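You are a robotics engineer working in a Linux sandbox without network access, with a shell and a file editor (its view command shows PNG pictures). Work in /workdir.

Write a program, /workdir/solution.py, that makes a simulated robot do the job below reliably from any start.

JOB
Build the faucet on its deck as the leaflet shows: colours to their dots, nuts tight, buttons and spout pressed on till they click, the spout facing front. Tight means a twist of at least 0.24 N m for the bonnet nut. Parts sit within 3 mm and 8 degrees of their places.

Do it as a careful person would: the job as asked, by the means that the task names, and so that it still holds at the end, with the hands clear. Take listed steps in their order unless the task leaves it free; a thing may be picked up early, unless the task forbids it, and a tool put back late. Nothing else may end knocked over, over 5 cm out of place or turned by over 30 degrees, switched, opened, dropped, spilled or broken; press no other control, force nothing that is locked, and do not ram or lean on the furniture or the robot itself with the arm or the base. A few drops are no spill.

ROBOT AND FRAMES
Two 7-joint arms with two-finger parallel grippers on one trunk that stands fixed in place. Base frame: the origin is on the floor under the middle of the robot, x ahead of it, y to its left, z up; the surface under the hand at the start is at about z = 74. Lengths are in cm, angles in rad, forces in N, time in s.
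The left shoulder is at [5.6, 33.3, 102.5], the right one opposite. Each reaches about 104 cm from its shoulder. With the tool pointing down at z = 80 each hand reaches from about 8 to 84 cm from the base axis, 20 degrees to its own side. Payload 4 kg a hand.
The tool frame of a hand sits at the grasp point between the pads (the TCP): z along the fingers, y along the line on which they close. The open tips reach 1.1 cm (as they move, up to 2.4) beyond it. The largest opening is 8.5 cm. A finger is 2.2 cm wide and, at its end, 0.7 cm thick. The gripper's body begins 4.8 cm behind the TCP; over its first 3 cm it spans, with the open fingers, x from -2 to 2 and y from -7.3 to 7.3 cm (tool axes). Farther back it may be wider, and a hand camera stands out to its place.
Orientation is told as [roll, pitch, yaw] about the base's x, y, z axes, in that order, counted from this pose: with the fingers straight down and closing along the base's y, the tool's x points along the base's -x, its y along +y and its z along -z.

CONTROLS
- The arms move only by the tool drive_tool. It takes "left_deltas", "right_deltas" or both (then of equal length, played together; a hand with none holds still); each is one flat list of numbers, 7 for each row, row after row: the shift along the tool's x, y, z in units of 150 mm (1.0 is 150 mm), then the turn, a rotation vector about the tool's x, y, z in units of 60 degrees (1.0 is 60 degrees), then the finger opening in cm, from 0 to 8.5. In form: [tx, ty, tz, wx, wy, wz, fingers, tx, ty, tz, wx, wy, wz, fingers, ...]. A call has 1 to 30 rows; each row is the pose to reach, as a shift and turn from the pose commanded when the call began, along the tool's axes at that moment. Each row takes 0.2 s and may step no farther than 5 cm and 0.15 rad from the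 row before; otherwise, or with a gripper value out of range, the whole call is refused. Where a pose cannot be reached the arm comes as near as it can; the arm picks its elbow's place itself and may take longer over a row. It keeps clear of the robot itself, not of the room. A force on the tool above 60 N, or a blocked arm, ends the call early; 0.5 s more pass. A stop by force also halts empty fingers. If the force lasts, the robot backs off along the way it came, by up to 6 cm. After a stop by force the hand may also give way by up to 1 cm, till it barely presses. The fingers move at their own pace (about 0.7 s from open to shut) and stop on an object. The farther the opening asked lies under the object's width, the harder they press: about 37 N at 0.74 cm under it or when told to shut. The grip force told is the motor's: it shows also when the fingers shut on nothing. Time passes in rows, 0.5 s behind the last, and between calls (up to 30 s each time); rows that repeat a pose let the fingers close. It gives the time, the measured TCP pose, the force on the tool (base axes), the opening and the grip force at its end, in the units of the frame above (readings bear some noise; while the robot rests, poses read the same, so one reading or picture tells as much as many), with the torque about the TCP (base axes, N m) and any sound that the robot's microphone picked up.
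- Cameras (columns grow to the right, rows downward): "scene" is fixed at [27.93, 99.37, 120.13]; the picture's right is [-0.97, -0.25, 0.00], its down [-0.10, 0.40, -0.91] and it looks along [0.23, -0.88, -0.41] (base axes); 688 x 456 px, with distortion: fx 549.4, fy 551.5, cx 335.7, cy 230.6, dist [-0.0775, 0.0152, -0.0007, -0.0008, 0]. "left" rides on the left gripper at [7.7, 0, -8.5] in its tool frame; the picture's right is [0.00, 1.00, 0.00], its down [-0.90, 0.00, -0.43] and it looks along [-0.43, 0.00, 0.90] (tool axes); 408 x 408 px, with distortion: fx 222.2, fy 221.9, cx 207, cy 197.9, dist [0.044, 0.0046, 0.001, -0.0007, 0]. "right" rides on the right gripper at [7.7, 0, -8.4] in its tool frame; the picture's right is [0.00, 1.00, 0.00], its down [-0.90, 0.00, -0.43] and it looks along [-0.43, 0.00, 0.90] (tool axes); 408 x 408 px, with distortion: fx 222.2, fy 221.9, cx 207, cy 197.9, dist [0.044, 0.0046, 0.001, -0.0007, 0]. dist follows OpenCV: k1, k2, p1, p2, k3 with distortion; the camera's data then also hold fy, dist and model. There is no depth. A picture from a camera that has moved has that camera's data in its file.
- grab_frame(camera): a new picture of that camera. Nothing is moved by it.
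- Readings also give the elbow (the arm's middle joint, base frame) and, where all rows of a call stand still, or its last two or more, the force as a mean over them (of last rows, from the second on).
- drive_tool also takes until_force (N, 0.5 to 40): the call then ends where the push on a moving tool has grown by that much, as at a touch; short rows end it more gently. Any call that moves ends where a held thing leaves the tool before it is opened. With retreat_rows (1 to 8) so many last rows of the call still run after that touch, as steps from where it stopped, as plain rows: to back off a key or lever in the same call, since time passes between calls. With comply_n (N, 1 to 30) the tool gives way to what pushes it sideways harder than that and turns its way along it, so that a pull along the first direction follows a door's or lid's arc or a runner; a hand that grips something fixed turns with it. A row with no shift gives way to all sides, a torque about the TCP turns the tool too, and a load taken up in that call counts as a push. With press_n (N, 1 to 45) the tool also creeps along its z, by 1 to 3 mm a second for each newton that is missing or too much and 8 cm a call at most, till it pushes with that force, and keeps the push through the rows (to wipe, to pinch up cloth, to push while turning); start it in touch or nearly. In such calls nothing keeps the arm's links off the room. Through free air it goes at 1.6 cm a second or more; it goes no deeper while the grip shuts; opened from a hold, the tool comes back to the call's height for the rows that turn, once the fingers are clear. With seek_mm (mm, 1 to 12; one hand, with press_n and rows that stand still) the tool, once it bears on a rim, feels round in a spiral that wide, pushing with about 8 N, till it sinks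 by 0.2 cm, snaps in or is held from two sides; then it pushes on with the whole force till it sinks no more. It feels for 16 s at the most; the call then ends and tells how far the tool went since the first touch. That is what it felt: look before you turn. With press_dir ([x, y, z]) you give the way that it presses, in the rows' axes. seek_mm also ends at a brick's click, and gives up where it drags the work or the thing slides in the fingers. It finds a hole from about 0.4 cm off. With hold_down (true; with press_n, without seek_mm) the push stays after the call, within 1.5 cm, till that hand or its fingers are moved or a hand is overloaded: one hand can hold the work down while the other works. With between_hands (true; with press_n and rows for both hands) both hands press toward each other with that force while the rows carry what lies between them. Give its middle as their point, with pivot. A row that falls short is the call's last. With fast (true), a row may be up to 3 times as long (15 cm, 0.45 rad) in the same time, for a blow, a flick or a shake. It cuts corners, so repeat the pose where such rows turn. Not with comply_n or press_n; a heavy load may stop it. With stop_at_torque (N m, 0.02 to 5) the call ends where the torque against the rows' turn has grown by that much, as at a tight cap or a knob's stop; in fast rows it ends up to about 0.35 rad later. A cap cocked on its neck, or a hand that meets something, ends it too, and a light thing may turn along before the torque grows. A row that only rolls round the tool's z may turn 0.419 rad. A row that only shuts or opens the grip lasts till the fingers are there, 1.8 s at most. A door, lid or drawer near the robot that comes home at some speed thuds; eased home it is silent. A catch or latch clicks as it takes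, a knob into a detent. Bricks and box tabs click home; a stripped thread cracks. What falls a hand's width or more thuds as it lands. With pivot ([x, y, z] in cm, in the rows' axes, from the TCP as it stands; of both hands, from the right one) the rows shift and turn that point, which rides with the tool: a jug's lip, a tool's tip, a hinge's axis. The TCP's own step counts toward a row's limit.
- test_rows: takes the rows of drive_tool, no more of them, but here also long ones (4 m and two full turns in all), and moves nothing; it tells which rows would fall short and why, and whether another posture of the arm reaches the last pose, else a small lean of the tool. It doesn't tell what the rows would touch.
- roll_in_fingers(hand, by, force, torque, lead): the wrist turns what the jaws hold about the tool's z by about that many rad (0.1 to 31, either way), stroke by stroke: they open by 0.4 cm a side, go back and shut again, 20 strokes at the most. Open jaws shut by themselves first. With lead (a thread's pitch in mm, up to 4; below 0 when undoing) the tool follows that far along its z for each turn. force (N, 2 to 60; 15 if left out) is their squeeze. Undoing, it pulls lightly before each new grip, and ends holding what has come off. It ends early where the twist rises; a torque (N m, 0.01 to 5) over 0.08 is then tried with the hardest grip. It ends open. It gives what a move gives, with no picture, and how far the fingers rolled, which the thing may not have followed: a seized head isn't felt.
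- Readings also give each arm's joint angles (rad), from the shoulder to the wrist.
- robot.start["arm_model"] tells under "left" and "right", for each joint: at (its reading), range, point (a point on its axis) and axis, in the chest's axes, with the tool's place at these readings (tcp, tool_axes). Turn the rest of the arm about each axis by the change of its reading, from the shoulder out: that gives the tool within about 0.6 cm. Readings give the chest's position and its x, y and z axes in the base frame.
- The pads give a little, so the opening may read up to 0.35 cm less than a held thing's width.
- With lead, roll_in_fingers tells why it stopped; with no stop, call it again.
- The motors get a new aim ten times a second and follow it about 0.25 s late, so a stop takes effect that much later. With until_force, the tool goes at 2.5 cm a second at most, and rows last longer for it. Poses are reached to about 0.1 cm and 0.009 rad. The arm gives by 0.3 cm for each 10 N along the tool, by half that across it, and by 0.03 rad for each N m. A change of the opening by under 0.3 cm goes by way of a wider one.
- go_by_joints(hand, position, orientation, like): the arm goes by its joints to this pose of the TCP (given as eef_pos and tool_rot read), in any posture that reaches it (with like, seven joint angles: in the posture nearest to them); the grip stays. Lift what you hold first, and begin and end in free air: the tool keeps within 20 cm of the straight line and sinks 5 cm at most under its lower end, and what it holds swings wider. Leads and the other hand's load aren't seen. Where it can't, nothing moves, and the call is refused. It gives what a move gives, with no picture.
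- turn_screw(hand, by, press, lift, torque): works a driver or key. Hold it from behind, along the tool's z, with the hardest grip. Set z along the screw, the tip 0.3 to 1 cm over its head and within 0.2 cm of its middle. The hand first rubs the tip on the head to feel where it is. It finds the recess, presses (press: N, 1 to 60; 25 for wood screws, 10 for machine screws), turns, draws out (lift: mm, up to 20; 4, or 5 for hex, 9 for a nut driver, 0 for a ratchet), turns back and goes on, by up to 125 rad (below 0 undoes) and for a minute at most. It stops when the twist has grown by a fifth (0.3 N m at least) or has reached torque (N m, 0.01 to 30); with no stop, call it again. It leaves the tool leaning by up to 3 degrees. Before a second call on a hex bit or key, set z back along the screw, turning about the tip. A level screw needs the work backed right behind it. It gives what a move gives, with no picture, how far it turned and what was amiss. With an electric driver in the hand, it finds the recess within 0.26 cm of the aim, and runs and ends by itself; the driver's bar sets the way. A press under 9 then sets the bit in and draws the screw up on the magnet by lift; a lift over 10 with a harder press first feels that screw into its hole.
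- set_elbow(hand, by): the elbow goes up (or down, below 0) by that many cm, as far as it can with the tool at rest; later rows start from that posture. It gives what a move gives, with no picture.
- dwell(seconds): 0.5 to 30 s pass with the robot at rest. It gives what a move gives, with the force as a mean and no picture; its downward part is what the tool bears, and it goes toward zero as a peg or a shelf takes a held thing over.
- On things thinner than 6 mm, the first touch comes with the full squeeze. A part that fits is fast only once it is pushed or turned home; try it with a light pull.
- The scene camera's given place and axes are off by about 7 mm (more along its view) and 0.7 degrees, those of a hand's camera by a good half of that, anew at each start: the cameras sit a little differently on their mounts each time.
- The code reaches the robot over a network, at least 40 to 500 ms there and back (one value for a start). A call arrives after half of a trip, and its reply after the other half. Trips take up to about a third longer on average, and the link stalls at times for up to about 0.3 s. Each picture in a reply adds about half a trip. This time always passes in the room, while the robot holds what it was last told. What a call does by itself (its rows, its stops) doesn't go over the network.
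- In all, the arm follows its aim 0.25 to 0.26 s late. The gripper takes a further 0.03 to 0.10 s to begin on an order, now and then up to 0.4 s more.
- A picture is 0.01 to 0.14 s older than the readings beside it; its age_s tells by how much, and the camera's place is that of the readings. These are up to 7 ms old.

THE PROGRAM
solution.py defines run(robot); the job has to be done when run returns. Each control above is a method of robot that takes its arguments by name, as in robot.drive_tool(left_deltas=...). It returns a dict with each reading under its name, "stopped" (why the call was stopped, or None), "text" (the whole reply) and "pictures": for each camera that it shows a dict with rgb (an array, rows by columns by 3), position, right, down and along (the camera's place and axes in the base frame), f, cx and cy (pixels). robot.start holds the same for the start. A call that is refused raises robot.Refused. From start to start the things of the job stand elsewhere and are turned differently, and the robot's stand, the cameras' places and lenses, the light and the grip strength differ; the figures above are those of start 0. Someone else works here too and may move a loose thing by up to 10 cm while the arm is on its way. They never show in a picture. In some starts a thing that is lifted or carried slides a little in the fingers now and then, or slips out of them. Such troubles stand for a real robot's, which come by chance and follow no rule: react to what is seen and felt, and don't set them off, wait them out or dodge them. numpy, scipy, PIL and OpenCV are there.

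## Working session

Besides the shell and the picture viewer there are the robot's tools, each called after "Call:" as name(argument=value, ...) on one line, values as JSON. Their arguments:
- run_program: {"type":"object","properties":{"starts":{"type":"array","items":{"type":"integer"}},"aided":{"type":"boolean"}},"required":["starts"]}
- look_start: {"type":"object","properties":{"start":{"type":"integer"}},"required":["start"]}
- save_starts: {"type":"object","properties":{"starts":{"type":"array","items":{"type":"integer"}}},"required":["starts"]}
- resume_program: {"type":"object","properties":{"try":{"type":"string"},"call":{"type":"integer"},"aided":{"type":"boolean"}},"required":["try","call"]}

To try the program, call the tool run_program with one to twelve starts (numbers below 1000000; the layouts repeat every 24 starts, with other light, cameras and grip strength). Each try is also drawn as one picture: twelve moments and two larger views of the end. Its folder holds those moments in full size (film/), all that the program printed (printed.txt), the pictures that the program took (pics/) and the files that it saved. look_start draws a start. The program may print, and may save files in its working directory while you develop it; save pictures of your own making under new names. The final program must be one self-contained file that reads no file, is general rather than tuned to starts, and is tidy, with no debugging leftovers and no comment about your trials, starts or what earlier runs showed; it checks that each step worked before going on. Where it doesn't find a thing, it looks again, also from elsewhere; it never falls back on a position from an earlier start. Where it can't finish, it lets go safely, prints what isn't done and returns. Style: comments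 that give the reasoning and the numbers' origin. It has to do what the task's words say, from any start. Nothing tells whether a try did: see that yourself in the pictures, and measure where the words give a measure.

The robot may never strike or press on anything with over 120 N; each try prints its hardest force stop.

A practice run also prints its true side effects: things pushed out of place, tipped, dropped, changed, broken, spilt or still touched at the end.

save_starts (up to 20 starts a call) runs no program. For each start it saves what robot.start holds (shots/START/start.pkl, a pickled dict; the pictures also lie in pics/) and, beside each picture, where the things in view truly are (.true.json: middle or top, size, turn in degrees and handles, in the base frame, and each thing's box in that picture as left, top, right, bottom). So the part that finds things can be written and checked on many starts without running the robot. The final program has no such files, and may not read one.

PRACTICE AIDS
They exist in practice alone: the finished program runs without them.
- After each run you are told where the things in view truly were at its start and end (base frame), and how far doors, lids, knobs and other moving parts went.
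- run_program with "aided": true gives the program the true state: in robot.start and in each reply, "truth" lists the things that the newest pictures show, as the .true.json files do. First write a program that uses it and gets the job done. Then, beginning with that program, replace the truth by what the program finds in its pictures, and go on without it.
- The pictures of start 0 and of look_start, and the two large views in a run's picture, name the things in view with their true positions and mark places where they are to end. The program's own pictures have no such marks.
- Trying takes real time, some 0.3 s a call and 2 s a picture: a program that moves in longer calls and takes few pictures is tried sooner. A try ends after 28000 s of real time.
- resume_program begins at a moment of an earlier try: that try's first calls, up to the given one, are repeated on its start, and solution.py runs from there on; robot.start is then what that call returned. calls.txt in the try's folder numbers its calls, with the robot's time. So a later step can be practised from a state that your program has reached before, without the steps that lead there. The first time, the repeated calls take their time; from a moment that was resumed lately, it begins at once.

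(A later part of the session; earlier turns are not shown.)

```bash
cd /workdir && cat src/a_head.py src/b_shapes.py src/c_view.py
```

```text
"""Builds the kitchen faucet of the leaflet on its deck.

The hand cameras survey the bench and are calibrated on the deck.  Each part is then
found by its colours, measured by fitting its outline to close pictures, gripped with
the hand and the lean that reach it, set in by feel and looked at once more.

Lengths are in cm, angles in rad, forces in N.  The sizes of the parts, the deck and the
gripper were measured in calibrated camera pictures, to about half a millimetre.
"""
import itertools
from contextlib import suppress
from dataclasses import dataclass, replace
from functools import lru_cache

import cv2
import numpy as np
from scipy.optimize import least_squares
from scipy.spatial.transform import Rotation

PI = np.pi
EX, EY, UP = np.eye(3)
TABLE = 74.0
BENCH = np.array([[20.0, -78.0], [98.0, 70.0]])   # corners of the stretch that the arms can work

# The deck, from the foot of its middle post: x to the back, y to the left; heights over the floor.
DECK_TOP = TABLE + 3.4
VALVE_TOP = DECK_TOP + 2.95
POST_TOP = DECK_TOP + 6.0
VALVE_Y, DOT_X, HOLE_Y = 10.2, -4.2, -18.8
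SITES = (VALVE_Y, 0, -VALVE_Y, HOLE_Y)
DECK_MIDDLE_Y, DECK_HALF = -4.0, (5.5, 18.5)

# The leaflet's stand: half its width, its height, and how far it leans back per cm of height.
LEAFLET_HALF, LEAFLET_HEIGHT, LEAFLET_LEAN = 20.5, 26.5, 0.54

# The spout: radius of its bend, and the height over its foot at which the bend begins.
BEND, BEND_Z = 4.5, 8.6


class Trouble(Exception):
    """A step went wrong in a way that another attempt may mend."""

    def __init__(self, message, astray=None):
        super().__init__(message)
        self.astray = astray   # a part that has to be looked for, at its last known place


class GiveUp(Exception):
    """The job cannot be carried on."""


def unit(v):
    v = np.asarray(v, float)
    return v / np.maximum(np.linalg.norm(v, axis=-1, keepdims=True), 1e-9)


def turn(rotvec):
    return Rotation.from_rotvec(rotvec).as_matrix()


def heading(angle):
    return np.array([np.cos(angle), np.sin(angle), 0.0])


def circle(centre, radius, count=16):
    return centre + radius * np.array([heading(2 * PI * k / count) for k in range(count)])


def wrap(angle, period=2 * PI):
    return (angle + period / 2) % period - period / 2


def apart(a, b):
    """Distance seen from above."""
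    return float(np.hypot(a[0] - b[0], a[1] - b[1]))


def depth_inside(outline, places):
    """How far places lie inside a convex outline, seen from above; below 0 outside."""
    inward = unit(np.cross(UP, np.roll(outline, -1, 0) - outline))
    inward *= np.sign(np.sum(inward * (outline.mean(0) - outline)))
    return (places @ inward.T - np.sum(inward * outline, 1)).min(-1)


def ramp(x, zero, one):
    return np.clip((x - zero) / (one - zero), 0, 1).astype(np.float32)


# ---------------------------------------------------------------------------------- shapes

class Lathe:
    """A round body about its own z, with the edges that a camera sees on it.

    outer and bore are lists of (radius, height); rings are the corners that show as edges.
    """

    def __init__(self, outer, bore=((0, 0), (0, 1)), rings=(), at=(0, 0, 0), axis=UP):
        self.outer, self.bore, self.rings = np.array(outer, float), np.array(bore, float), rings
        self.at = np.array(at, float)
        self.axes = Rotation.align_vectors([axis], [UP])[0].as_matrix()

    def inside(self, points):
        q = (points - self.at) @ self.axes
        rho, z = np.hypot(q[..., 0], q[..., 1]), q[..., 2]
        bore = np.interp(z, self.bore[:, 1], self.bore[:, 0])
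        skin = 0.035   # so that a point on the surface does not hide itself
        return ((z > self.outer[0, 1] + skin) & (z < self.outer[-1, 1] - skin)
                & (rho < np.interp(z, self.outer[:, 1], self.outer[:, 0]) - skin)
                & ((bore == 0) | (rho > bore + skin)))

    def edges(self, eye):
        """Points and directions of the rings and of the flanks' outline, six to the cm."""
        eye = (eye - self.at) @ self.axes
        points, along = [np.zeros((0, 3))], [np.zeros((0, 3))]
        for r, z in self.rings:
            a = np.linspace(0, 2 * PI, 4 * int(max(5, 9 * r)), endpoint=False)
            points.append(np.c_[r * np.cos(a), r * np.sin(a), np.full(len(a), z)])
            along.append(np.c_[-np.sin(a), np.cos(a), 0 * a])
        facing, off = np.arctan2(eye[1], eye[0]), max(np.hypot(eye[0], eye[1]), 1e-6)
        for (r0, z0), (r1, z1) in zip(self.outer, self.outer[1:]):
            grazing = (r0 + (r1 - r0) / max(z1 - z0, 1e-6) * (eye[2] - z0)) / off
            if z1 - z0 < 0.5 or abs(grazing) > 0.9:
                continue
            for a in (facing + np.arccos(grazing), facing - np.arccos(grazing)):
                foot, top = r0 * heading(a) + z0 * UP, r1 * heading(a) + z1 * UP
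                n = max(1, int(6 * np.linalg.norm(np.cross(top - foot, unit(eye - foot)))))
                points.append(foot + (np.arange(n)[:, None] + 0.5) / n * (top - foot))
                along.append(np.tile(unit(top - foot), (n, 1)))
        return np.vstack(points) @ self.axes.T + self.at, np.vstack(along) @ self.axes.T

    def surface(self, scale=1.0):
        """Points on the outer surface, for the room that the body takes."""
        return np.vstack([circle(z * UP, scale * r, 12) for r, z in self.outer]) @ self.axes.T + self.at


def seen_edges(shape, eye):
    """The edges of a shape (a list of lathes) that it does not hide from the eye itself."""
    points, along = (np.vstack(x) for x in zip(*(piece.edges(eye) for piece in shape)))
    steps = np.linspace(0.35, 3.3, 40)[:, None] ** 2
    sight = points[:, None] + unit(eye - points)[:, None] * steps
    hidden = np.any([piece.inside(sight).any(1) for piece in shape], 0)
    return points[~hidden], along[~hidden]


def flat(*radii):
    return [Lathe([(0, 0), (0, 0.01)], rings=[(r, 0) for r in radii])]


def spout_line(angles):
    """The middle of the spout's bend; its foot is at the origin and its outlet toward +x."""
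    return np.c_[BEND * (1 - np.cos(angles)), 0 * angles, BEND_Z + BEND * np.sin(angles)]


def spout_shape():
    line = spout_line(np.linspace(0, PI, 11))
    bend = [Lathe([(0.9, -0.1), (0.9, np.linalg.norm(b - a) + 0.1)], at=a, axis=unit(b - a))
            for a, b in zip(line, line[1:])]
    return bend + [Lathe([(1.35, 0), (1.35, 3.7), (1.05, 4.7), (0.9, 4.7), (0.9, BEND_Z)],
                         rings=[(1.35, 0), (1.05, 4.7)]),
                   Lathe([(1.1, 6.2), (1.1, 7.7), (0.9, 7.7), (0.9, BEND_Z)],
                         rings=[(1.1, 6.2), (1.1, 7.7)], at=2 * BEND * EX)]


def handle_shape():
    arm = [(0.45, 1.0), (0.45, 2.3), (0.65, 2.45), (0.65, 2.75), (0.38, 3.0)]
    return [Lathe([(1.1, 0), (1.1, 2)], [(0.43, 0), (0.43, 2)], [(1.1, 0), (1.1, 2), (0.43, 2)])] + [
        Lathe(arm, rings=[(0.65, 2.6), (0.38, 3.0)], at=1.2 * UP, axis=heading(k * PI / 2)) for k in range(4)]


@dataclass(eq=False)
class Kind:
    """One sort of part.

    tint is its main colour class.  zones tell how it looks from above when it stands: (tint,
    height, inner radius, outer radius), where a tint with a leading "-" must be absent and
    "own" stands for the part's red or blue.  width is what the jaws close on, tip the height
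    of their ends over the part's foot, and lean the most that the tool may lean when the part
    is set into its place.
    """
    name: str
    shape: list
    tint: str
    zones: list
    width: float
    tip: float
    lean: float

    def __post_init__(self):
        self.surface = np.vstack([piece.surface() for piece in self.shape])
        self.height = self.surface[:, 2].max()
        self.radius = np.hypot(*self.surface[:, :2].T).max()
        self.middle = (self.surface.min(0) + self.surface.max(0)) / 2
        self.reach = np.linalg.norm(self.surface - self.middle, axis=1).max()
        foot = self.surface[self.surface[:, 2] < 0.15]
        self.topples = np.arctan2(np.hypot(*foot[:, :2].T).max(), self.middle[2])   # the lean at which it falls over


GASKET = Kind(
    "gasket", [Lathe([(2.6, 0), (2.6, 0.4)], [(1.5, 0), (1.5, 0.4)], [(2.6, 0), (2.6, 0.4), (1.5, 0.4)])],
    "dark", [("dark", 0.4, 1.7, 2.35), ("-dark", 0.4, 0, 1.0), ("-dark", 0.3, 3.1, 3.5)],
    width=5.2, tip=-0.25, lean=0.65)
CARTRIDGE = Kind(
    "cartridge", [Lathe([(0.95, 0.1), (0.95, 2.1), (1.28, 2.1), (1.28, 2.5), (0.72, 2.5), (0.72, 3.7), (0.38, 3.7),
                         (0.38, 7.1)], rings=[(0.95, 0.1), (1.28, 2.1), (1.28, 2.5), (0.36, 7.07)])],
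    "own", [("own", 2.4, 0.6, 1.1), ("warm", 6.4, 0, 0.2), ("-own", 2.3, 2.0, 2.5)],
    width=0.8, tip=4.6, lean=0.65)
NUT = Kind(
    "bonnet nut", [Lathe([(1.8, 0), (1.8, 1.6)], [(1.45, 0), (1.45, 1.2), (0.8, 1.2), (0.8, 1.6)],
                         [(1.78, 0), (1.8, 1.57), (0.8, 1.6), (0.8, 1.2), (1.45, 0)])],
    "warm", [("warm", 1.6, 1.0, 1.6), ("-warm", 0.8, 2.5, 2.9), ("-pale", 1.6, 0, 0.5)],
    width=3.55, tip=0.3, lean=0.36)
COVER = Kind(
    "valve cover", [Lathe([(2.6, 0), (2.6, 1.2), (2.35, 1.6), (2.2, 4.2), (0.55, 4.7)],
                          [(2.05, 0), (2.05, 4.0), (0.55, 4.0), (0.55, 4.7)], [(2.6, 0), (2.2, 4.2), (0.55, 4.7)])],
    "grey", [("grey", 4.45, 0.8, 1.9), ("mat", 2.3, 3.6, 4.1), ("-dark", 4.45, 0.8, 1.9)],
    width=4.55, tip=2.0, lean=0.65)
HANDLE = Kind(
    "cross handle", handle_shape(),
    "grey", [("grey", 2.0, 0.5, 1.0), ("cross", 1.3, 1.5, 2.8), ("mat", 1.0, 3.6, 4.0)],
    width=3.3, tip=0.3, lean=0.36)
BUTTON = Kind(
    "index button", [Lathe([(0.93, 0), (0.93, 1.1), (0.5, 1.33)], [(0.43, 0), (0.43, 0.9), (0, 0.9)],
                           [(0.92, 0.03), (0.93, 1.08), (0.43, 0)])],
    "own", [("own", 1.0, 0, 0.65), ("-own", 0.7, 1.45, 1.9), ("-warm", 5.2, 0, 0.3)],
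    width=1.88, tip=0.25, lean=0.36)
BUSH = Kind(
    "swivel bush", [Lathe([(1.39, 0), (1.39, 2)], [(0.95, 0), (0.95, 2)], [(1.39, 0), (1.39, 2), (0.98, 2)])],
    "grey", [("white", 2.0, 1.0, 1.3), ("-white", 2.0, 0, 0.5), ("mat", 1.0, 2.1, 2.7)],
    width=2.75, tip=0.4, lean=0.65)
FLANGE = Kind(
    "spout flange", [Lathe([(2.6, 0), (2.6, 0.85), (2.1, 1.4)], [(1.5, 0), (1.5, 1.4)],
                           [(2.6, 0), (2.6, 0.85), (2.1, 1.4), (1.5, 1.4)])],
    "grey", [("grey", 1.25, 1.65, 2.35), ("mat", 0.7, 0, 0.8), ("mat", 0.5, 3.1, 3.6)],
    width=5.18, tip=0.17, lean=0.36)
SPOUT = Kind("spout", spout_shape(), "grey", [], width=1.8, tip=7.9, lean=0.36)
COLLAR = Kind(
    "sprayer collar", [Lathe([(1.35, 0), (1.35, 1.8), (2.1, 1.8), (2.1, 3)], [(0.95, 0), (0.95, 2.6), (1.2, 3)],
                             [(1.35, 0), (2.1, 1.8), (2.1, 3), (0.95, 2.6)])],
    "dark", [("-mat", 3.0, 1.2, 1.9), ("dark", 2.8, 0.8, 1.9), ("mat", 2.3, 2.8, 3.3)],
    width=4.15, tip=1.95, lean=0.36)
SPRAYER = Kind(
    "side sprayer", [Lathe([(0.85, 0), (0.85, 2.2), (1.28, 2.2), (1.4, 8.5), (1.5, 8.6), (1.75, 9.3), (1.75, 10.3),
                            (1.4, 10.8)], rings=[(0.85, 0), (1.28, 2.2), (1.5, 8.6), (1.75, 9.3), (1.75, 10.3)])],
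    "grey", [("grey", 10.6, 0, 1.2), ("dark", 10.0, 1.3, 1.6), ("-black", 10.8, 0, 0.5), ("-dark", 9.7, 2.4, 2.9)],
    width=3.45, tip=8.2, lean=0.65)
REVERSIBLE = (GASKET, BUSH)   # the same either way up
SNAPS = (BUTTON, SPOUT)       # pressed on till they click

# The parts that lie about on the bench: (kind, colour, how many).
KIT = [(GASKET, None, 3), (CARTRIDGE, "red", 1), (CARTRIDGE, "blue", 1), (NUT, None, 2), (COVER, None, 2),
       (HANDLE, None, 2), (BUTTON, "red", 1), (BUTTON, "blue", 1), (BUSH, None, 1), (FLANGE, None, 1),
       (COLLAR, None, 1), (SPRAYER, None, 1)]
RACK_TOP = TABLE + 1.4    # the gaskets lie on pedestals
HOLDER_TOP = TABLE + 1.1  # the spout stands on a peg in a wooden block
PEG_TOP = HOLDER_TOP + 3.5


@dataclass(eq=False)
class Thing:
    """A part and where it is: the middle of its foot and its axes."""
    kind: Kind
    colour: str
    pos: np.ndarray
    axes: np.ndarray

    @property
    def name(self):
        return f"{self.colour} {self.kind.name}" if self.colour else self.kind.name

    @property
    def tint(self):
        return self.colour or self.kind.tint

    @property
    def yaw(self):
        return np.arctan2(self.axes[1, 0], self.axes[0, 0])

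    @property
    def middle(self):
        return self.pos + self.axes @ self.kind.middle

    @property
    def lean(self):
        return np.arccos(np.clip(self.axes[2, 2], -1, 1))

    @property
    def upright(self):
        return self.lean < 0.12

    def turned(self, rotvec, pivot):
        return replace(self, pos=pivot + turn(rotvec) @ (self.pos - pivot), axes=turn(rotvec) @ self.axes)

    def surface(self):
        return self.kind.surface @ self.axes.T + self.pos

    def columns(self):
        """The room that it takes, as (outline, top) for each of its pieces."""
        clouds = [piece.surface() @ self.axes.T + self.pos for piece in self.kind.shape]
        return [(cloud, cloud[:, 2].max()) for cloud in clouds]

    def within(self, pos, axes):
        """The same part, told in the frame with that origin and those axes."""
        return replace(self, pos=(self.pos - pos) @ axes, axes=axes.T @ self.axes)

    def carried(self, pos, axes):
        """The reverse of within."""
        return replace(self, pos=pos + axes @ self.pos, axes=axes @ self.axes)


# -------------------------------------------------------------------------------- pictures

def tip_reach(opening):
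    """How far the finger ends lie beyond the TCP: 1.1 open, 2.4 shut, on links 5.7 long."""
    return np.sqrt(5.715 ** 2 - (opening / 2 - 0.55) ** 2) - 3.28


def mat_colour(images):
    """Log colour of the green mat, the white balance for all of one camera's pictures."""
    logs = np.vstack([log_colour(rgb)[:200:3, ::3].reshape(-1, 3) for rgb in images])
    green = logs[(logs[:, 0] < -0.02) & (logs[:, 1] < 0.02) & (logs[:, 2] > 3.5)]
    if len(green) < 500:
        raise GiveUp("the bench is not in view")
    return np.median(green, 0)


def log_colour(rgb):
    logs = np.log(cv2.GaussianBlur(np.asarray(rgb, np.float32), (0, 0), 0.6) + 8)
    return np.dstack([logs[..., 0] - logs[..., 1], logs[..., 2] - logs[..., 1], logs[..., 1]])


class Camera:
    """A hand camera: its nominal mount, the error of that mount, and the mat's colour in it."""

    def __init__(self, picture, tool_pos, tool_axes):
        axes = np.array([picture["right"], picture["down"], picture["along"]], float).T
        self.mount_pos = (np.array(picture["position"]) - tool_pos) @ tool_axes
        self.mount_axes = tool_axes.T @ Rotation.from_matrix(axes).as_matrix()
        self.error = np.zeros(6)   # shift and turn, in the camera's own axes
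        self.mat = mat_colour([picture["rgb"]])


class View:
    """One picture of a hand camera, with the geometry and the colour classes read from it.

    Its place is taken from the tool's readings, so that what is seen and what is gripped share one frame.
    """

    def __init__(self, picture, camera, opening, tool_pos, tool_axes):
        self.camera, self.opening, self.tool_pos, self.tool_axes = camera, opening, tool_pos, tool_axes
        self.rgb = np.asarray(picture["rgb"], np.uint8)
        self.brightness = float(np.median(np.sqrt(self.rgb[:200:2, ::2] + 6.0)))
        self.size = np.array(self.rgb.shape[1::-1])
        self.focal = np.array([picture["f"], picture.get("fy", picture["f"])], float)
        self.centre = np.array([picture["cx"], picture["cy"]], float)
        self.dist = np.array(picture.get("dist", np.zeros(5)), float)
        self.refresh()

    def refresh(self):
        """Take over the camera's present calibration."""
        camera, axes = self.camera, self.tool_axes @ self.camera.mount_axes
        self.eye = self.tool_pos + self.tool_axes @ camera.mount_pos + axes @ camera.error[:3]
        self.axes = axes @ turn(camera.error[3:])
        self._tints = None

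    def pixels(self, points):
        return self.project(*np.moveaxis(np.asarray(points, float), -1, 0))

    def project(self, *place):
        """The pixels of points given as x, y and z apart, so that a grid needs no array of its points."""
        x, y, depth = (sum((place[k] - float(self.eye[k])) * float(axis[k]) for k in range(3)) for axis in self.axes.T)
        x, y = (np.clip(q / np.maximum(depth, 1e-3), -2, 2) for q in (x, y))
        (k1, k2, p1, p2), (fx, fy), (cx, cy) = self.dist[:4].tolist(), self.focal.tolist(), self.centre.tolist()
        rr = x * x + y * y
        grow = 1 + rr * (k1 + k2 * rr) + 2 * (p1 * y + p2 * x)
        return np.stack([(x * grow + p2 * rr) * fx + cx, (y * grow + p1 * rr) * fy + cy], -1)

    def rays(self, pixels):
        lens = np.array([[self.focal[0], 0, self.centre[0]], [0, self.focal[1], self.centre[1]], [0, 0, 1]])
        q = cv2.undistortPoints(np.array(pixels, float).reshape(-1, 1, 2), lens, self.dist).reshape(-1, 2)
        return np.c_[q, np.ones(len(q))] @ self.axes.T

    def behind_gripper(self, points, margin):
        """Whether the sight of each point crosses the fingers, their links or the palm."""
        eye = (self.eye - self.tool_pos) @ self.tool_axes
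        sight = (points - self.tool_pos) @ self.tool_axes - eye
        half, tip = self.opening / 2, tip_reach(self.opening)
        hidden = np.zeros(len(points), bool)
        for x in (2.0, 1.12, 0.4, -0.4, -1.12, -2.0):
            t = (x - eye[0]) / np.minimum(sight[:, 0], -1e-6)
            y, z = np.abs(eye[1] + t * sight[:, 1]), eye[2] + t * sight[:, 2]
            back = tip - z
            gap = np.interp(z, [-7.3, tip - 4.4], [0.6, half]) - margin
            flank = half + 1.5 + 1.3 * np.maximum(back - 3.2, 0) + margin
            begins = -margin if abs(x) < 2 else 3.7 - margin
            hidden |= (t < 1) & (((back > begins) & (y > gap) & (y < flank)) | (z < margin - 4.8))
        return hidden

    def shows(self, points, margin=0.1):
        uv = self.pixels(points)
        return (uv > 3).all(-1) & (uv < self.size - 4).all(-1) & ~self.behind_gripper(points, margin)

    def mask(self, test):
        """A picture that is 1 round the rays that pass a test; every fourth pixel is tried."""
        cols, rows = np.meshgrid(np.arange(1.5, self.size[0], 4), np.arange(1.5, self.size[1], 4))
        passed = test(self.rays(np.c_[cols.ravel(), rows.ravel()])).reshape(cols.shape).astype(np.float32)
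        return (cv2.resize(passed, tuple(self.size)) >= 0.25).astype(np.float32)

    def mark_strange(self, room, mat):
        """Add the tint "strange": what shows where the room has nothing but bare mat."""
        def bare(rays):
            steps = rays / -np.minimum(rays[:, 2:], -0.05)
            clear = [room.tops(self.eye + (self.eye[2] - z) * steps, 0.25) < z
                     for z in np.arange(TABLE + 0.2, self.eye[2] - 5, 0.5)]
            return np.all(clear, 0) & (depth_inside(mat, self.eye + (self.eye[2] - TABLE) * steps) > 1)

        known = self.mask(lambda rays: ~bare(rays))
        self.tints["strange"] = ((255 - self.tints["mat"]) * (1 - known)).astype(np.uint8)

    @property
    def tints(self):
        """Soft maps (0 to 255) of the colour classes, and of where the gripper leaves the view free.

        Against the mat, in logs of red/green and blue/green: grey lies at (0.17, 0.11),
        red at (0.95, 0), blue at (-0.1, 0.55), wood at (0.39, -0.26), brass at (0.37, -0.52).
        """
        if self._tints is None:
            a, b, level = np.moveaxis(log_colour(self.rgb) - self.camera.mat.astype(np.float32), -1, 0)
            free = 1 - self.mask(lambda rays: self.behind_gripper(self.eye + 100 * rays, 0.3))
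            mat = ramp(np.hypot(a, b), 0.15, 0.09)
            # Shadows of the arms darken whole stretches, so brightness counts against the mat nearby.
            small = cv2.resize(np.dstack([mat * free * level, mat * free]), (34, 34), interpolation=cv2.INTER_AREA)
            small = cv2.resize(cv2.GaussianBlur(small, (0, 0), 2.5), tuple(self.size))
            level = level - small[..., 0] / (small[..., 1] + 0.02)
            red = ramp(a, 0.45, 0.62) * ramp(b, -0.35, -0.22)
            warm = ramp(b, -0.1, -0.2) * (1 - red)
            grey = ramp(np.hypot(a - 0.18, b - 0.11), 0.17, 0.11) * ramp(a + 0.6 * b, 0.09, 0.16)
            tints = dict(
                free=free, mat=mat, red=red, blue=ramp(b - a, 0.25, 0.4), warm=warm, grey=grey,
                wood=warm * ramp(b, -0.46, -0.38), pale=ramp(level, -0.5, -0.2) * warm,
                white=grey * ramp(level, 0.12, 0.3), paper=(1 - mat) * ramp(level, -0.2, 0.0),
                dark=ramp(np.hypot(a - 0.2, b - 0.1), 0.22, 0.15) * ramp(level, -0.1, -0.3),
                black=ramp(level, -0.9, -1.25))
            self._tints = {name: (255 * tint).astype(np.uint8) for name, tint in tints.items()}
        return self._tints

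    def sample(self, tint, uv):
        """A tint (0 to 1) at a table of pixels, and how far each is in free view."""
        value, free = (cv2.remap(self.tints[name], uv.astype(np.float32), None, cv2.INTER_LINEAR) / np.float32(255)
                       for name in (tint, "free"))
        return value * free, free

    def edge_strength(self, uv, normal):
        """0 to 1 for an edge across each normal; it saturates, so that glints do not outweigh the rest."""
        low = np.clip(uv.min((0, 1)).astype(int) - 4, 0, self.size - 8)
        high = np.clip(uv.max((0, 1)).astype(int) + 5, low + 8, self.size)
        image = np.sqrt(self.rgb[low[1]:high[1], low[0]:high[0]].astype(np.float32) + 6) / self.brightness
        image = cv2.GaussianBlur(cv2.resize(image, None, fx=2, fy=2, interpolation=cv2.INTER_CUBIC), (0, 0), 1.1)
        uv = 2 * (uv - low.astype(np.float32)) + 0.5
        gx, gy = (cv2.remap(cv2.Sobel(image, cv2.CV_32F, *order) / 4, uv, None, cv2.INTER_LINEAR)
                  for order in ((1, 0), (0, 1)))
        nx, ny = normal[:, :1].astype(np.float32), normal[:, 1:].astype(np.float32)
        across, lengthwise = (np.sqrt(np.einsum("...c,...c", g, g)) for g in (gx * nx + gy * ny, gy * nx - gx * ny))
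        g = np.maximum(across - 0.7 * lengthwise, 0)
        return g / (g + 0.08)


def slide(direction, span):
    """A freedom for fit: a shift by up to span."""
    return np.r_[direction, 0, 0, 0] * span


def spin(axis, span):
    """A freedom for fit: a turn by up to span."""
    return np.r_[0, 0, 0, axis] * span


def on_table(span):
    return [slide(EX, span), slide(EY, span)]


def search_rounds(count):
    """The rounds of a search over count freedoms: (moves as shares of their spans, span left for the next)."""
    if count > 4:   # a full grid would be too large
        moves = np.random.default_rng(0).normal(0, 0.5, (6, 400, count))
        return [(np.vstack([np.zeros(count), some]), 0.6) for some in moves]
    return [(np.array(list(itertools.product(np.linspace(-1, 1, 2 * n + 1), repeat=count))), 1.3 / n)
            for n in ((15, 12, 6, 4)[count - 1], 3, 3, 3)]


def edges_in_view(view, shape, pos, axes):
    """A shape's edge points that a picture shows, their pixels, and the edges' normals in the picture."""
    points, along = seen_edges(shape, (view.eye - pos) @ axes)
    points, along = points @ axes.T + pos, along @ axes.T
    free = view.shows(points)
    uv = view.pixels(points[free])
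    tangent = unit(view.pixels(points[free] + 0.01 * along[free]) - uv)
    return points[free], uv, np.c_[-tangent[:, 1], tangent[:, 0]]


def fit(views, shape, pos, axes, freedoms, pivot=None):
    """Move a shape within its freedoms till its edges lie on the pictures' edges.

    Returns place, axes and mean edge strength.
    """
    pos, freedoms = np.array(pos, float), np.array(freedoms, float)
    pivot = pos if pivot is None else pivot
    quality = 0.0
    for grid, shrink in search_rounds(len(freedoms)):
        total, count = np.zeros(len(grid)), 0
        for view in views:
            points, uv, normal = edges_in_view(view, shape, pos, axes)
            if len(points) < 8:
                continue
            flows = np.array([view.pixels(points + 0.1 * (f[:3] + np.cross(f[3:], points - pivot))) - uv
                              for f in freedoms]) / 0.1
            for k in range(0, len(grid), 700):
                moved = (uv + np.einsum("gf,fpc->gpc", grid[k:k + 700], flows)).astype(np.float32)
                total[k:k + 700] += view.edge_strength(moved, normal).sum(1)
            count += len(points)
        if not count:
            break
        best = np.argmax(total - 1e-6 * (grid ** 2).sum(1))
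        move, quality = grid[best] @ freedoms, total[best] / count
        pos, pivot = turn(move[3:]) @ (pos - pivot) + pivot + move[:3], pivot + move[:3]
        axes = turn(move[3:]) @ axes
        freedoms = freedoms * shrink
    return pos, axes, quality
```

```bash
cd /workdir && cat src/d_find.py src/d_find2.py
```

```text
# --------------------------------------------------------------------------------- finding

class Plan:
    """A grid over a stretch of the bench, onto which the pictures are laid, level by level."""
    CELL = 0.2

    def __init__(self, views, low, high):
        self.views, self.low = views, np.array(low[:2], float)
        self.x, self.y = np.meshgrid(*(np.arange(low[k], high[k], self.CELL) for k in (0, 1)), indexing="ij")

    def tint(self, name, z):
        """The weighted sum of a tint over the views, and the sum of the weights."""
        total, weights = np.zeros((2, *self.x.shape), np.float32)
        for view in self.views:
            # Sights flatter than 48 degrees from upright show more of a part's flank than of its top.
            reach = float(1.1 * (view.eye[2] - z))
            low, high = (np.clip((view.eye[:2] + r - self.low) / self.CELL, 0, self.x.shape).astype(int)
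                         for r in (-reach, reach))
            if (high > low).all():
                x, y = self.x[low[0]:high[0], :1].astype(np.float32), self.y[:1, low[1]:high[1]].astype(np.float32)
                value, free = view.sample(name, view.project(x, y, float(z)))
                weight = ramp(np.hypot(x - float(view.eye[0]), y - float(view.eye[1])), reach, 0.4 * reach)
                total[low[0]:high[0], low[1]:high[1]] += weight * value
                weights[low[0]:high[0], low[1]:high[1]] += weight * free
        return total, weights

    def ring(self, name, z, inner, outer, lobes=0):
        """Mean of a tint on a ring round each cell; with lobes, that harmonic of it (complex)."""
        n = int(np.ceil(outer / self.CELL))
        x, y = np.mgrid[-n:n + 1, -n:n + 1] * self.CELL
        ring = ((np.hypot(x, y) >= inner - 0.01) & (np.hypot(x, y) <= outer + 0.01)).astype(np.float32)
        ring /= ring.sum()
        total, weights = self.tint(name, z)
        weights = cv2.filter2D(weights, -1, ring)
        if lobes:
            wave = ring * np.exp(1j * lobes * np.arctan2(y, x))
            total = cv2.filter2D(total, -1, wave.real) + 1j * cv2.filter2D(total, -1, wave.imag)
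        else:
            total = cv2.filter2D(total, -1, ring)
        return total / np.maximum(weights, 1e-3), weights > 0.05

    def likeness(self, zones, colour, floor):
        """How well each cell matches the zones (0 to 1), and a cross's yaw there."""
        shares, yaw = [], np.zeros_like(self.x)
        for name, z, inner, outer in zones:
            if name == "cross":
                wave, known = self.ring("grey", floor + z, inner, outer, lobes=4)
                share, yaw = np.minimum(np.abs(wave) / 0.17, 1), np.angle(wave) / 4
            else:
                tint = name.lstrip("-").replace("own", colour or "")
                share, known = self.ring(tint, floor + z, inner, outer)
                share = 1 - share if name[0] == "-" else share
            shares.append(np.clip(share, 0, 1) * known)
        return np.prod(shares, 0) ** (2 / len(shares)), yaw

    def covered(self, outline):
        mask = np.zeros(self.x.shape, np.uint8)
        cv2.fillConvexPoly(mask, np.round((outline[:, 1::-1] - self.low[::-1]) / self.CELL).astype(np.int32), 1)
        return mask > 0

    def peaks(self, zones, colour, floor, allowed, count, least):
        """The best matching places: (likeness, position, yaw)."""
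        score, yaw = self.likeness(zones, colour, floor)
        score = score * allowed
        found = []
        while len(found) < count and score.max() > least:
            k = np.unravel_index(np.argmax(score), score.shape)
            found.append((float(score[k]), np.array([self.x[k], self.y[k], floor]), float(yaw[k])))
            score[np.hypot(self.x - self.x[k], self.y - self.y[k]) < 2.5] = 0
        return found


def facing(views, pos, count=3):
    """The views that look most steeply down on a place."""
    usable = [v for v in views if v.shows(np.array([pos]), 0.3)[0]]
    return sorted(usable, key=lambda v: apart(v.eye, pos) / (v.eye[2] - pos[2]))[:count]


def measure(views, thing, span):
    """Fit a standing part to the pictures.  Returns the fitted part and the strength of its edges."""
    freedoms = on_table(span)
    if thing.kind in (HANDLE, SPOUT):
        freedoms.append(spin(UP, 0.15))
    if thing.kind is SPOUT:
        freedoms.append(spin(thing.axes[:, 1], 0.05))   # it leans on its peg
    pos, axes, quality = fit(views, thing.kind.shape, thing.pos, thing.axes, freedoms)
    return Thing(thing.kind, thing.colour, pos, axes), quality


def by_edges(view, thing):
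    """A part measured anew by its edges alone, if they show within 0.4 cm of where it should be; else None."""
    twist = [spin(UP, 0.1)] if thing.kind is HANDLE or not thing.upright else []
    pos, axes, quality = fit([view], thing.kind.shape, thing.pos, thing.axes, on_table(0.6) + twist, thing.middle)
    found = replace(thing, pos=pos, axes=axes)
    note("edges", thing.name, round(quality, 2), found.middle - thing.middle)  # DEV
    if quality < 0.2:   # bare mat gives less
        return None
    if thing.kind is SPOUT and thing.upright:   # the hand sees it end-on, so its place cannot be bettered
        return thing
    return found if apart(found.middle, thing.middle) < 0.4 and (quality > 0.25 or not thing.upright) else None


def candidates(plan, kind, colour, floor, allowed, count):
    """Parts of one kind in the plan, as (score, part); colours and edges must both agree."""
    found = []
    for likeness, pos, yaw in plan.peaks(kind.zones, colour, floor, allowed, count, 0.15):
        views = facing(plan.views, pos + kind.height * UP)
        thing, quality = measure(views, Thing(kind, colour, pos, turn(yaw * UP)), 0.6)
        found.append((likeness * quality, thing))
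    return found


def find_dot(views, colour, near=None):
    """A coloured dot on the deck's grey top: (likeness, position), or None."""
    low, high = BENCH if near is None else (near[:2] - 4, near[:2] + 4)
    zones = [("own", 0, 0, 0.5), ("grey", 0, 1.0, 1.25)]
    found = [peak[:2] for view in views for peak in Plan([view], low, high).peaks(zones, colour, DECK_TOP, 1, 1, 0.4)]
    return max(found, key=lambda peak: peak[0], default=None)


@dataclass
class Deck:
    pos: np.ndarray   # the foot of the middle post
    yaw: float        # of its x, which points to the back
    sides: dict       # for each dot's colour, +1 on the left or -1 on the right

    def at(self, x, y, z):
        return np.r_[(self.pos + turn(self.yaw * UP) @ [x, y, 0])[:2], z]

    def outline(self):
        return rectangle(self.at(0, DECK_MIDDLE_Y, TABLE), self.yaw, (-DECK_HALF[0], DECK_HALF[0]), DECK_HALF[1])


def rectangle(origin, yaw, x_range, half_y):
    (near, far), y = x_range, half_y
    return origin + np.array([(near, -y, 0), (far, -y, 0), (far, y, 0), (near, y, 0)]) @ turn(yaw * UP).T


def find_deck(views):
    """The deck from its two dots, which lie 20.4 apart along its front."""
    red, blue = (find_dot(views, colour) for colour in ("red", "blue"))
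    if red is None or blue is None or abs(apart(red[1], blue[1]) - 2 * VALVE_Y) > 2.5:
        return None
    side = 1 if red[1][1] > blue[1][1] else -1
    left = side * (red[1] - blue[1])
    yaw = np.arctan2(-left[0], left[1])
    return Deck((red[1] + blue[1]) / 2 - DOT_X * heading(yaw), yaw, {"red": side, "blue": -side})


DOT, VALVE_RIM, HOLE = flat(0.7), flat(1.03, 1.35), flat(1.41)


def calibrate(views, deck):
    """Solve for both cameras' mount errors and the deck's place, from the deck's known marks.

    First the dots alone, found by colour however far off; then, twice, all marks by their edges.
    Returns the median misfit in pixels.
    """
    cameras = list({id(v.camera): v.camera for v in views}.values())
    dots = [(DOT, (DOT_X, side * VALVE_Y, DECK_TOP), 1.0, colour) for colour, side in deck.sides.items()]
    rims = [(VALVE_RIM, (0, side * VALVE_Y, VALVE_TOP), 0.5, None) for side in (1, -1)]
    for marks in [dots] + 2 * [dots + rims + [(HOLE, (0, HOLE_Y, DECK_TOP), 0.7, None)]]:
        sightings = []
        for view, (shape, place, weight, colour) in itertools.product(views, marks):
            pos = deck.at(*place)
            if marks is dots:
                dot = find_dot([view], colour, pos)
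                if dot is None:
                    continue
                pos = dot[1]
            rim = circle(pos, shape[0].rings[-1][0] + 0.2, 8)
            if view.shows(rim, 0.3).all() and apart(view.eye, pos) < 1.1 * (view.eye[2] - pos[2]):
                pos, _, quality = fit([view], shape, pos, np.eye(3), on_table(0.4))
                if quality > 0.35:
                    sightings.append((view, place, view.pixels(pos), weight))
        if min(sum(s[0].camera is camera for s in sightings) for camera in cameras) < 4:
            return np.inf

        def misfit(x):
            deck.pos[:2], deck.yaw = x[:2], x[2]
            for k, camera in enumerate(cameras):
                camera.error = x[3 + 6 * k:9 + 6 * k].copy()
            for view in views:
                view.refresh()
            # The mounts are told to be off by some 0.4 cm and 0.007 rad; a mark reads to 0.15 px.
            prior = [camera.error * 0.15 / np.repeat([0.4, 0.007], 3) for camera in cameras]
            return np.concatenate([w * (v.pixels(deck.at(*place)) - uv) for v, place, uv, w in sightings] + prior)

        guess = np.concatenate([deck.pos[:2], [deck.yaw]] + [camera.error for camera in cameras])
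        best = least_squares(misfit, guess, loss="soft_l1", f_scale=0.2, x_scale="jac")
        left_over = np.median(np.abs(misfit(best.x)))
    return left_over


def share_placed(views, tint, points, grid, floor):
    """The share of some points that show a tint, with their frame at each (x, y, yaw) of a grid."""
    (x, y, z), cos, sin = points.T, np.cos(grid[:, 2:]), np.sin(grid[:, 2:])
    placed = np.dstack([grid[:, :1] + cos * x - sin * y, grid[:, 1:2] + sin * x + cos * y, floor + z + 0 * cos])
    total, seen = np.sum([view.sample(tint, view.pixels(placed)) for view in views], 0)
    return (total / np.maximum(seen, 0.5)).mean(1)


def find_leaflet(views, deck):
    """Middle of the leaflet's lower edge and its yaw: paper just within its outline, mat just outside."""
    across = np.linspace(1 - LEAFLET_HALF, LEAFLET_HALF - 1, 14)
    ends = [(side, z) for side in (-1, 1) for z in (0.5, 1, 1.5, 2, 3, 4, 5)]
    inner = np.array([(0.5 * LEAFLET_LEAN, y, 0.5) for y in across]
                     + [(z * LEAFLET_LEAN, side * (LEAFLET_HALF - 0.5), z) for side, z in ends])
    outer = np.array([(-0.9, y, 0) for y in across] + [(z - 0.5, side * (LEAFLET_HALF + 1.0), 0) for side, z in ends])
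    best, spans = np.r_[deck.at(22, 2.5, 0)[:2], 0], np.array([12, 14, 0.24])   # it stands behind the gaskets
    for per_side in (12, 4):
        grid = best + spans * np.array(list(itertools.product(np.linspace(-1, 1, 2 * per_side + 1), repeat=3)))
        near = [view for view in views if apart(view.eye, best) < 42] or views
        score = share_placed(near, "paper", inner, grid, TABLE) * share_placed(near, "mat", outer, grid, TABLE)
        good = score >= score.max() - 0.01
        best, spans = grid[good].mean(0) if per_side == 4 else grid[np.argmax(score)], spans * 1.5 / per_side
    return np.r_[best[:2], TABLE], best[2]


def outlines(plan, mask):
    """The patches of a mask over a plan, largest first, as (area, convex outline on the table)."""
    found = cv2.findContours(mask.astype(np.uint8), cv2.RETR_EXTERNAL, cv2.CHAIN_APPROX_SIMPLE)[0]
    hulls = [cv2.convexHull(outline) for outline in found]
    return sorted(((cv2.contourArea(hull) * plan.CELL ** 2,
                    np.c_[plan.low + plan.CELL * hull[:, 0, ::-1], np.full(len(hull), TABLE)]) for hull in hulls),
                  key=lambda patch: -patch[0])


def patches(plan, tint, z, closing):
    """Where a tint prevails: specks under 0.8 cm are dropped and gaps under closing are bridged."""
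    total, weights = plan.tint(tint, z)
    mask = cv2.morphologyEx((total > 0.4 * weights + 0.01).astype(np.uint8), cv2.MORPH_OPEN, np.ones((5, 5), np.uint8))
    return cv2.morphologyEx(mask, cv2.MORPH_CLOSE, np.ones((2 * int(closing / plan.CELL / 2) + 1,) * 2, np.uint8))


def mat_outline(plan):
    return outlines(plan, patches(plan, "mat", TABLE, 1.0))[0][1]


def blocks(plan):
    """Outlines of the wooden racks and holders on the mat."""
    mat = mat_outline(plan)
    return [outline for area, outline in outlines(plan, patches(plan, "wood", TABLE + 1.3, 1.0))
            if area > 10 and depth_inside(mat, outline.mean(0)) > 0]


def find_spout(views, near, span):
    """The standing spout near a place: grey along its bend and not beside it.  Returns (score, part)."""
    line = spout_line(np.linspace(0, PI, 11))
    offsets = np.arange(-span, span + 0.1, 0.6)
    grid = np.array(list(itertools.product(offsets + near[0], offsets + near[1], np.arange(0, 2 * PI, PI / 24))))
    views = facing(views, np.r_[near[:2], TABLE + 10], 4)
    if not views:
        return 0.0, None
    aside = np.vstack([line[3:8] + 1.8 * EY, line[3:8] - 1.8 * EY])
    holder = np.array([(x, y, 0) for x in (-2, 0, 2.5, 5, 7) for y in (-2, 2)], float)
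    along, beside, under = (share_placed(views, tint, points, grid, HOLDER_TOP)
                            for tint, points in (("grey", line), ("grey", aside), ("warm", holder)))
    score = along * (1 - beside) * (0.3 + under)
    x, y, yaw = grid[np.argmax(score)]
    spout, quality = measure(views, Thing(SPOUT, None, np.array([x, y, HOLDER_TOP]), turn(yaw * UP)), 0.6)
    return float(score.max() * quality), spout




# A part that has fallen may lie in any attitude, on anything.

def resting_tips(kind):
    """The angles from upright at which a part rests on level ground: the long sides of its profile's hull."""
    if kind in (HANDLE, SPOUT):
        return np.array([0, PI] if kind is HANDLE else [PI / 2])
    profile = np.vstack([kind.shape[0].outer, kind.shape[0].outer * [-1, 1]]).astype(np.float32)
    hull = cv2.convexHull(profile)[:, 0]
    sides = np.roll(hull, -1, 0) - hull
    return np.array([abs(np.arctan2(dz, dr)) for dr, dz in sides if dz >= 0 and np.hypot(dr, dz) > 0.8])


def attitudes(kind, tips):
    """A part's axes at some angles from upright, all round: 0.26 rad apart, or 1 cm at the ends of a long one."""
    spins = {HANDLE: np.arange(6) * PI / 12, SPOUT: [PI / 2, -PI / 2]}.get(kind, [0.0])
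    ways = max(24, 2 * PI * kind.reach)
    return [turn(way * UP) @ turn(tip * EY) @ turn(about * UP) for about in spins
            for tip in tips if tip < 1.6 or kind not in REVERSIBLE
            for way in np.linspace(0, 2 * PI, max(1, round(ways * np.sin(tip))), endpoint=False)]


def share_seen(views, tint, points):
    """For each row of points, the share that shows a tint."""
    total, seen = sum((np.array(view.sample(tint, view.pixels(points))) for view in views),
                      np.zeros((2, *points.shape[:2]))).sum(2)
    return total / np.maximum(seen, points.shape[1])


def body_points(thing, count=25):
    """Points just under a part's surface."""
    body = np.vstack([piece.surface(0.8) for piece in thing.kind.shape])
    return body[::len(body) // count + 1] @ thing.axes.T + thing.pos


def in_place(view, goal):
    """Whether a picture shows a part where it belongs.  A button's edges are much like those of the hub under it."""
    if goal.kind is BUTTON and share_seen([view], goal.tint, body_points(goal)[None])[0] < 0.5:
        return False
    # Chrome mirrors what is round it, so its edges score only 0.3, against 0.45 or more; two thirds of that must show.
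    least = 0.2 if goal.kind in (COVER, HANDLE, SPOUT) else 0.3
    return fit([view], goal.kind.shape, goal.pos, goal.axes, on_table(0.4))[2] > least


def overlap(views, thing, tint="strange"):
    """How well a part's silhouette and the patches of a tint round it cover each other, from 0 to 1."""
    both, either = 0, 1
    for view in views:
        # Drawn three times as fine as the picture, since a button is only 25 pixels wide.
        shape, near = np.zeros(3 * view.size[::-1], np.uint8), np.zeros(view.size[::-1], np.uint8)
        for piece in thing.kind.shape:
            rings = np.round(3 * view.pixels(piece.surface() @ thing.axes.T + thing.pos) + 1).astype(np.int32)
            for pair in zip(rings.reshape(-1, 12, 2), rings.reshape(-1, 12, 2)[1:]):
                cv2.fillConvexPoly(shape, cv2.convexHull(np.vstack(pair)), 255)
        shape = cv2.resize(shape, tuple(view.size), interpolation=cv2.INTER_AREA)
        ball = circle(0 * UP, thing.kind.reach + 1.5) @ view.axes.T + thing.middle
        cv2.fillConvexPoly(near, np.round(view.pixels(ball)).astype(np.int32), 1)
        shown, free = view.tints[tint] * near, view.tints["free"] > 127
        both += np.minimum(shown, shape)[free].sum()
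        either += np.maximum(shown, shape)[free].sum()
    return both / either


def scan(views, thing, shifts, tint):
    """The best of those shifts of a part in which it shows a tint, by its colour and its edges: (score, part)."""
    body = body_points(thing)
    for name in dict.fromkeys((tint, thing.tint)):
        share = share_seen(views, name, body + shifts[:, None]) if len(shifts) else np.zeros(0)
        shifts, share = shifts[share > 0.35], share[share > 0.35]
    total, count = np.zeros(len(shifts)), 0
    for view in views if len(shifts) else []:
        points, _, normal = edges_in_view(view, thing.kind.shape, thing.pos + shifts.mean(0), thing.axes)
        few = slice(0, None, len(points) // 50 + 1)
        if len(points) >= 8:
            moved = view.pixels(points[few] + (shifts - shifts.mean(0))[:, None]).astype(np.float32)
            total, count = total + view.edge_strength(moved, normal[few]).sum(1), count + moved.shape[1]
    if not count:
        return 0.0, thing
    score = np.sqrt(share) * total / count + 0.2 * share_seen(views, "strange", body + shifts[:, None])
    return score.max(), replace(thing, pos=thing.pos + shifts[np.argmax(score)])


def into_colour(views, thing):
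    """Shift and turn a part till the most of it shows its colour; this draws it in from farther off than edges do."""
    for k, (moves, _) in enumerate(search_rounds(6)):
        moves, body = moves * 0.8 ** k, body_points(thing, 80)
        turns = moves[:, 3:] * 1.5 / thing.kind.reach
        share = share_seen(views, thing.tint, body + moves[:, None, :3] + np.cross(turns[:, None], body - thing.middle))
        best = np.argmax(share - 0.02 * np.linalg.norm(moves, axis=1))
        thing = thing.turned(turns[best], thing.middle)
        thing.pos += moves[best, :3]
    return thing


def measure_fallen(views, thing, level):
    """Fit a fallen part, on level ground by its place and yaw, else in all its freedoms.  Returns (score, part)."""
    twist = min(0.6 / thing.kind.reach, 0.3)
    freedoms = on_table(0.3) + [spin(UP, twist)]
    freedoms += [] if level else [slide(UP, 0.45), spin(EX, twist), spin(EY, twist)]
    thing = into_colour(views, thing) if thing.kind is SPOUT else thing
    pos, axes, quality = fit(views, thing.kind.shape, thing.pos, thing.axes, freedoms, thing.middle)
    thing = replace(thing, pos=pos, axes=axes)
    return quality * np.sqrt(share_seen(views, thing.tint, body_points(thing)[None])[0]), thing


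def tinted(views, tint, kind, spots):
    """Whether a tint shows round each of some spots as it would round a part's middle."""
    rim = 0.8 * min(kind.radius, 2.6)
    rings = [(BEND, 1.0), (BEND, 3.0)] if kind is SPOUT else [(0.3, 0.8), (rim, 0.6), (1.0, 2.0)]
    return share_seen(views, tint, spots[:, None] + np.vstack([circle(z * UP, r, 8) for r, z in rings])) > 0.2


def resting_places(room, kind, spots, axes, overhang):
    """A part's middle over those spots where it would stay: it touches on every side of its middle."""
    cloud = (kind.surface[::len(kind.surface) // 90 + 1] - kind.middle) @ axes.T
    inner = cloud - 0.5 * unit(cloud * [1, 1, 0])   # the room's outlines are true only to 0.5 cm
    under, beside = (room.tops((spots[:, None] + points).reshape(-1, 3), margin).reshape(len(spots), -1) - cloud[:, 2]
                     for points, margin in ((inner, 0), (cloud, 0.5)))
    z = under.max(1)
    stays = ((beside > z[:, None] - 0.3) @ (cloud @ circle(0 * UP, 1, 8).T > -overhang)).all(1)
    middles = np.c_[spots[:, :2], z][stays]
    # The room's columns stand higher than the round and sloping things in them.
    return np.vstack([middles, middles[~room.level(middles, kind.radius)] - 0.7 * UP])


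def find_fallen(views, part, room, places, tint, sites, credit):
    """How a part may lie, on one of the places that show a tint or caught on one of the sites, as (score, part).

    credit(part) weighs what is found by how likely it is beforehand.
    """
    kind, offers = part.kind, []

    def offer(near, axes, middles, rests):
        if len(near) > 1 and len(middles):
            score, thing = scan(near, replace(part, pos=-axes @ kind.middle, axes=axes), middles, tint)
            offers.append((score * credit(thing) * (1.1 if rests else 1), thing, rests))

    leaning = np.arange(*{HANDLE: (1, 4), SPOUT: (5, 8)}.get(kind, (1, 12))) * PI / 12
    tiles = np.floor(places[:, :2] / 6)
    for tile in np.unique(tiles, axis=0):
        spots = places[(tiles == tile).all(1)]
        near = facing(views, spots.mean(0))
        spots = spots[tinted(near, tint, kind, spots)]
        uneven = spots[~room.level(spots, kind.reach)]
        for axes in attitudes(kind, resting_tips(kind)) if len(spots) else []:
            offer(near, axes, resting_places(room, kind, spots, axes, 1.3), True)
        for axes in attitudes(kind, leaning) if len(uneven) else []:
            offer(near, axes, resting_places(room, kind, uneven, axes, 0.3), False)
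    caught = np.array(list(itertools.product(*2 * [np.arange(-1.2, 1.3, 0.3)], np.arange(0, 8.1, 0.5))))
    for site in sites:
        for axes in [part.axes] + ([] if kind is SPOUT else attitudes(kind, np.r_[0, leaning[:5]])):
            offer(facing(views, site), axes, site + axes @ kind.middle + caught, False)
    found = []
    for _, thing, rests in sorted(offers, key=lambda o: -o[0])[:20]:
        on_level = rests and kind is not SPOUT and room.level(thing.middle[None], 0.5)[0]
        score, thing = measure_fallen(facing(views, thing.middle, 4), thing, on_level)
        found.append((score * (1 if on_level else 0.92), thing))
    return found
```

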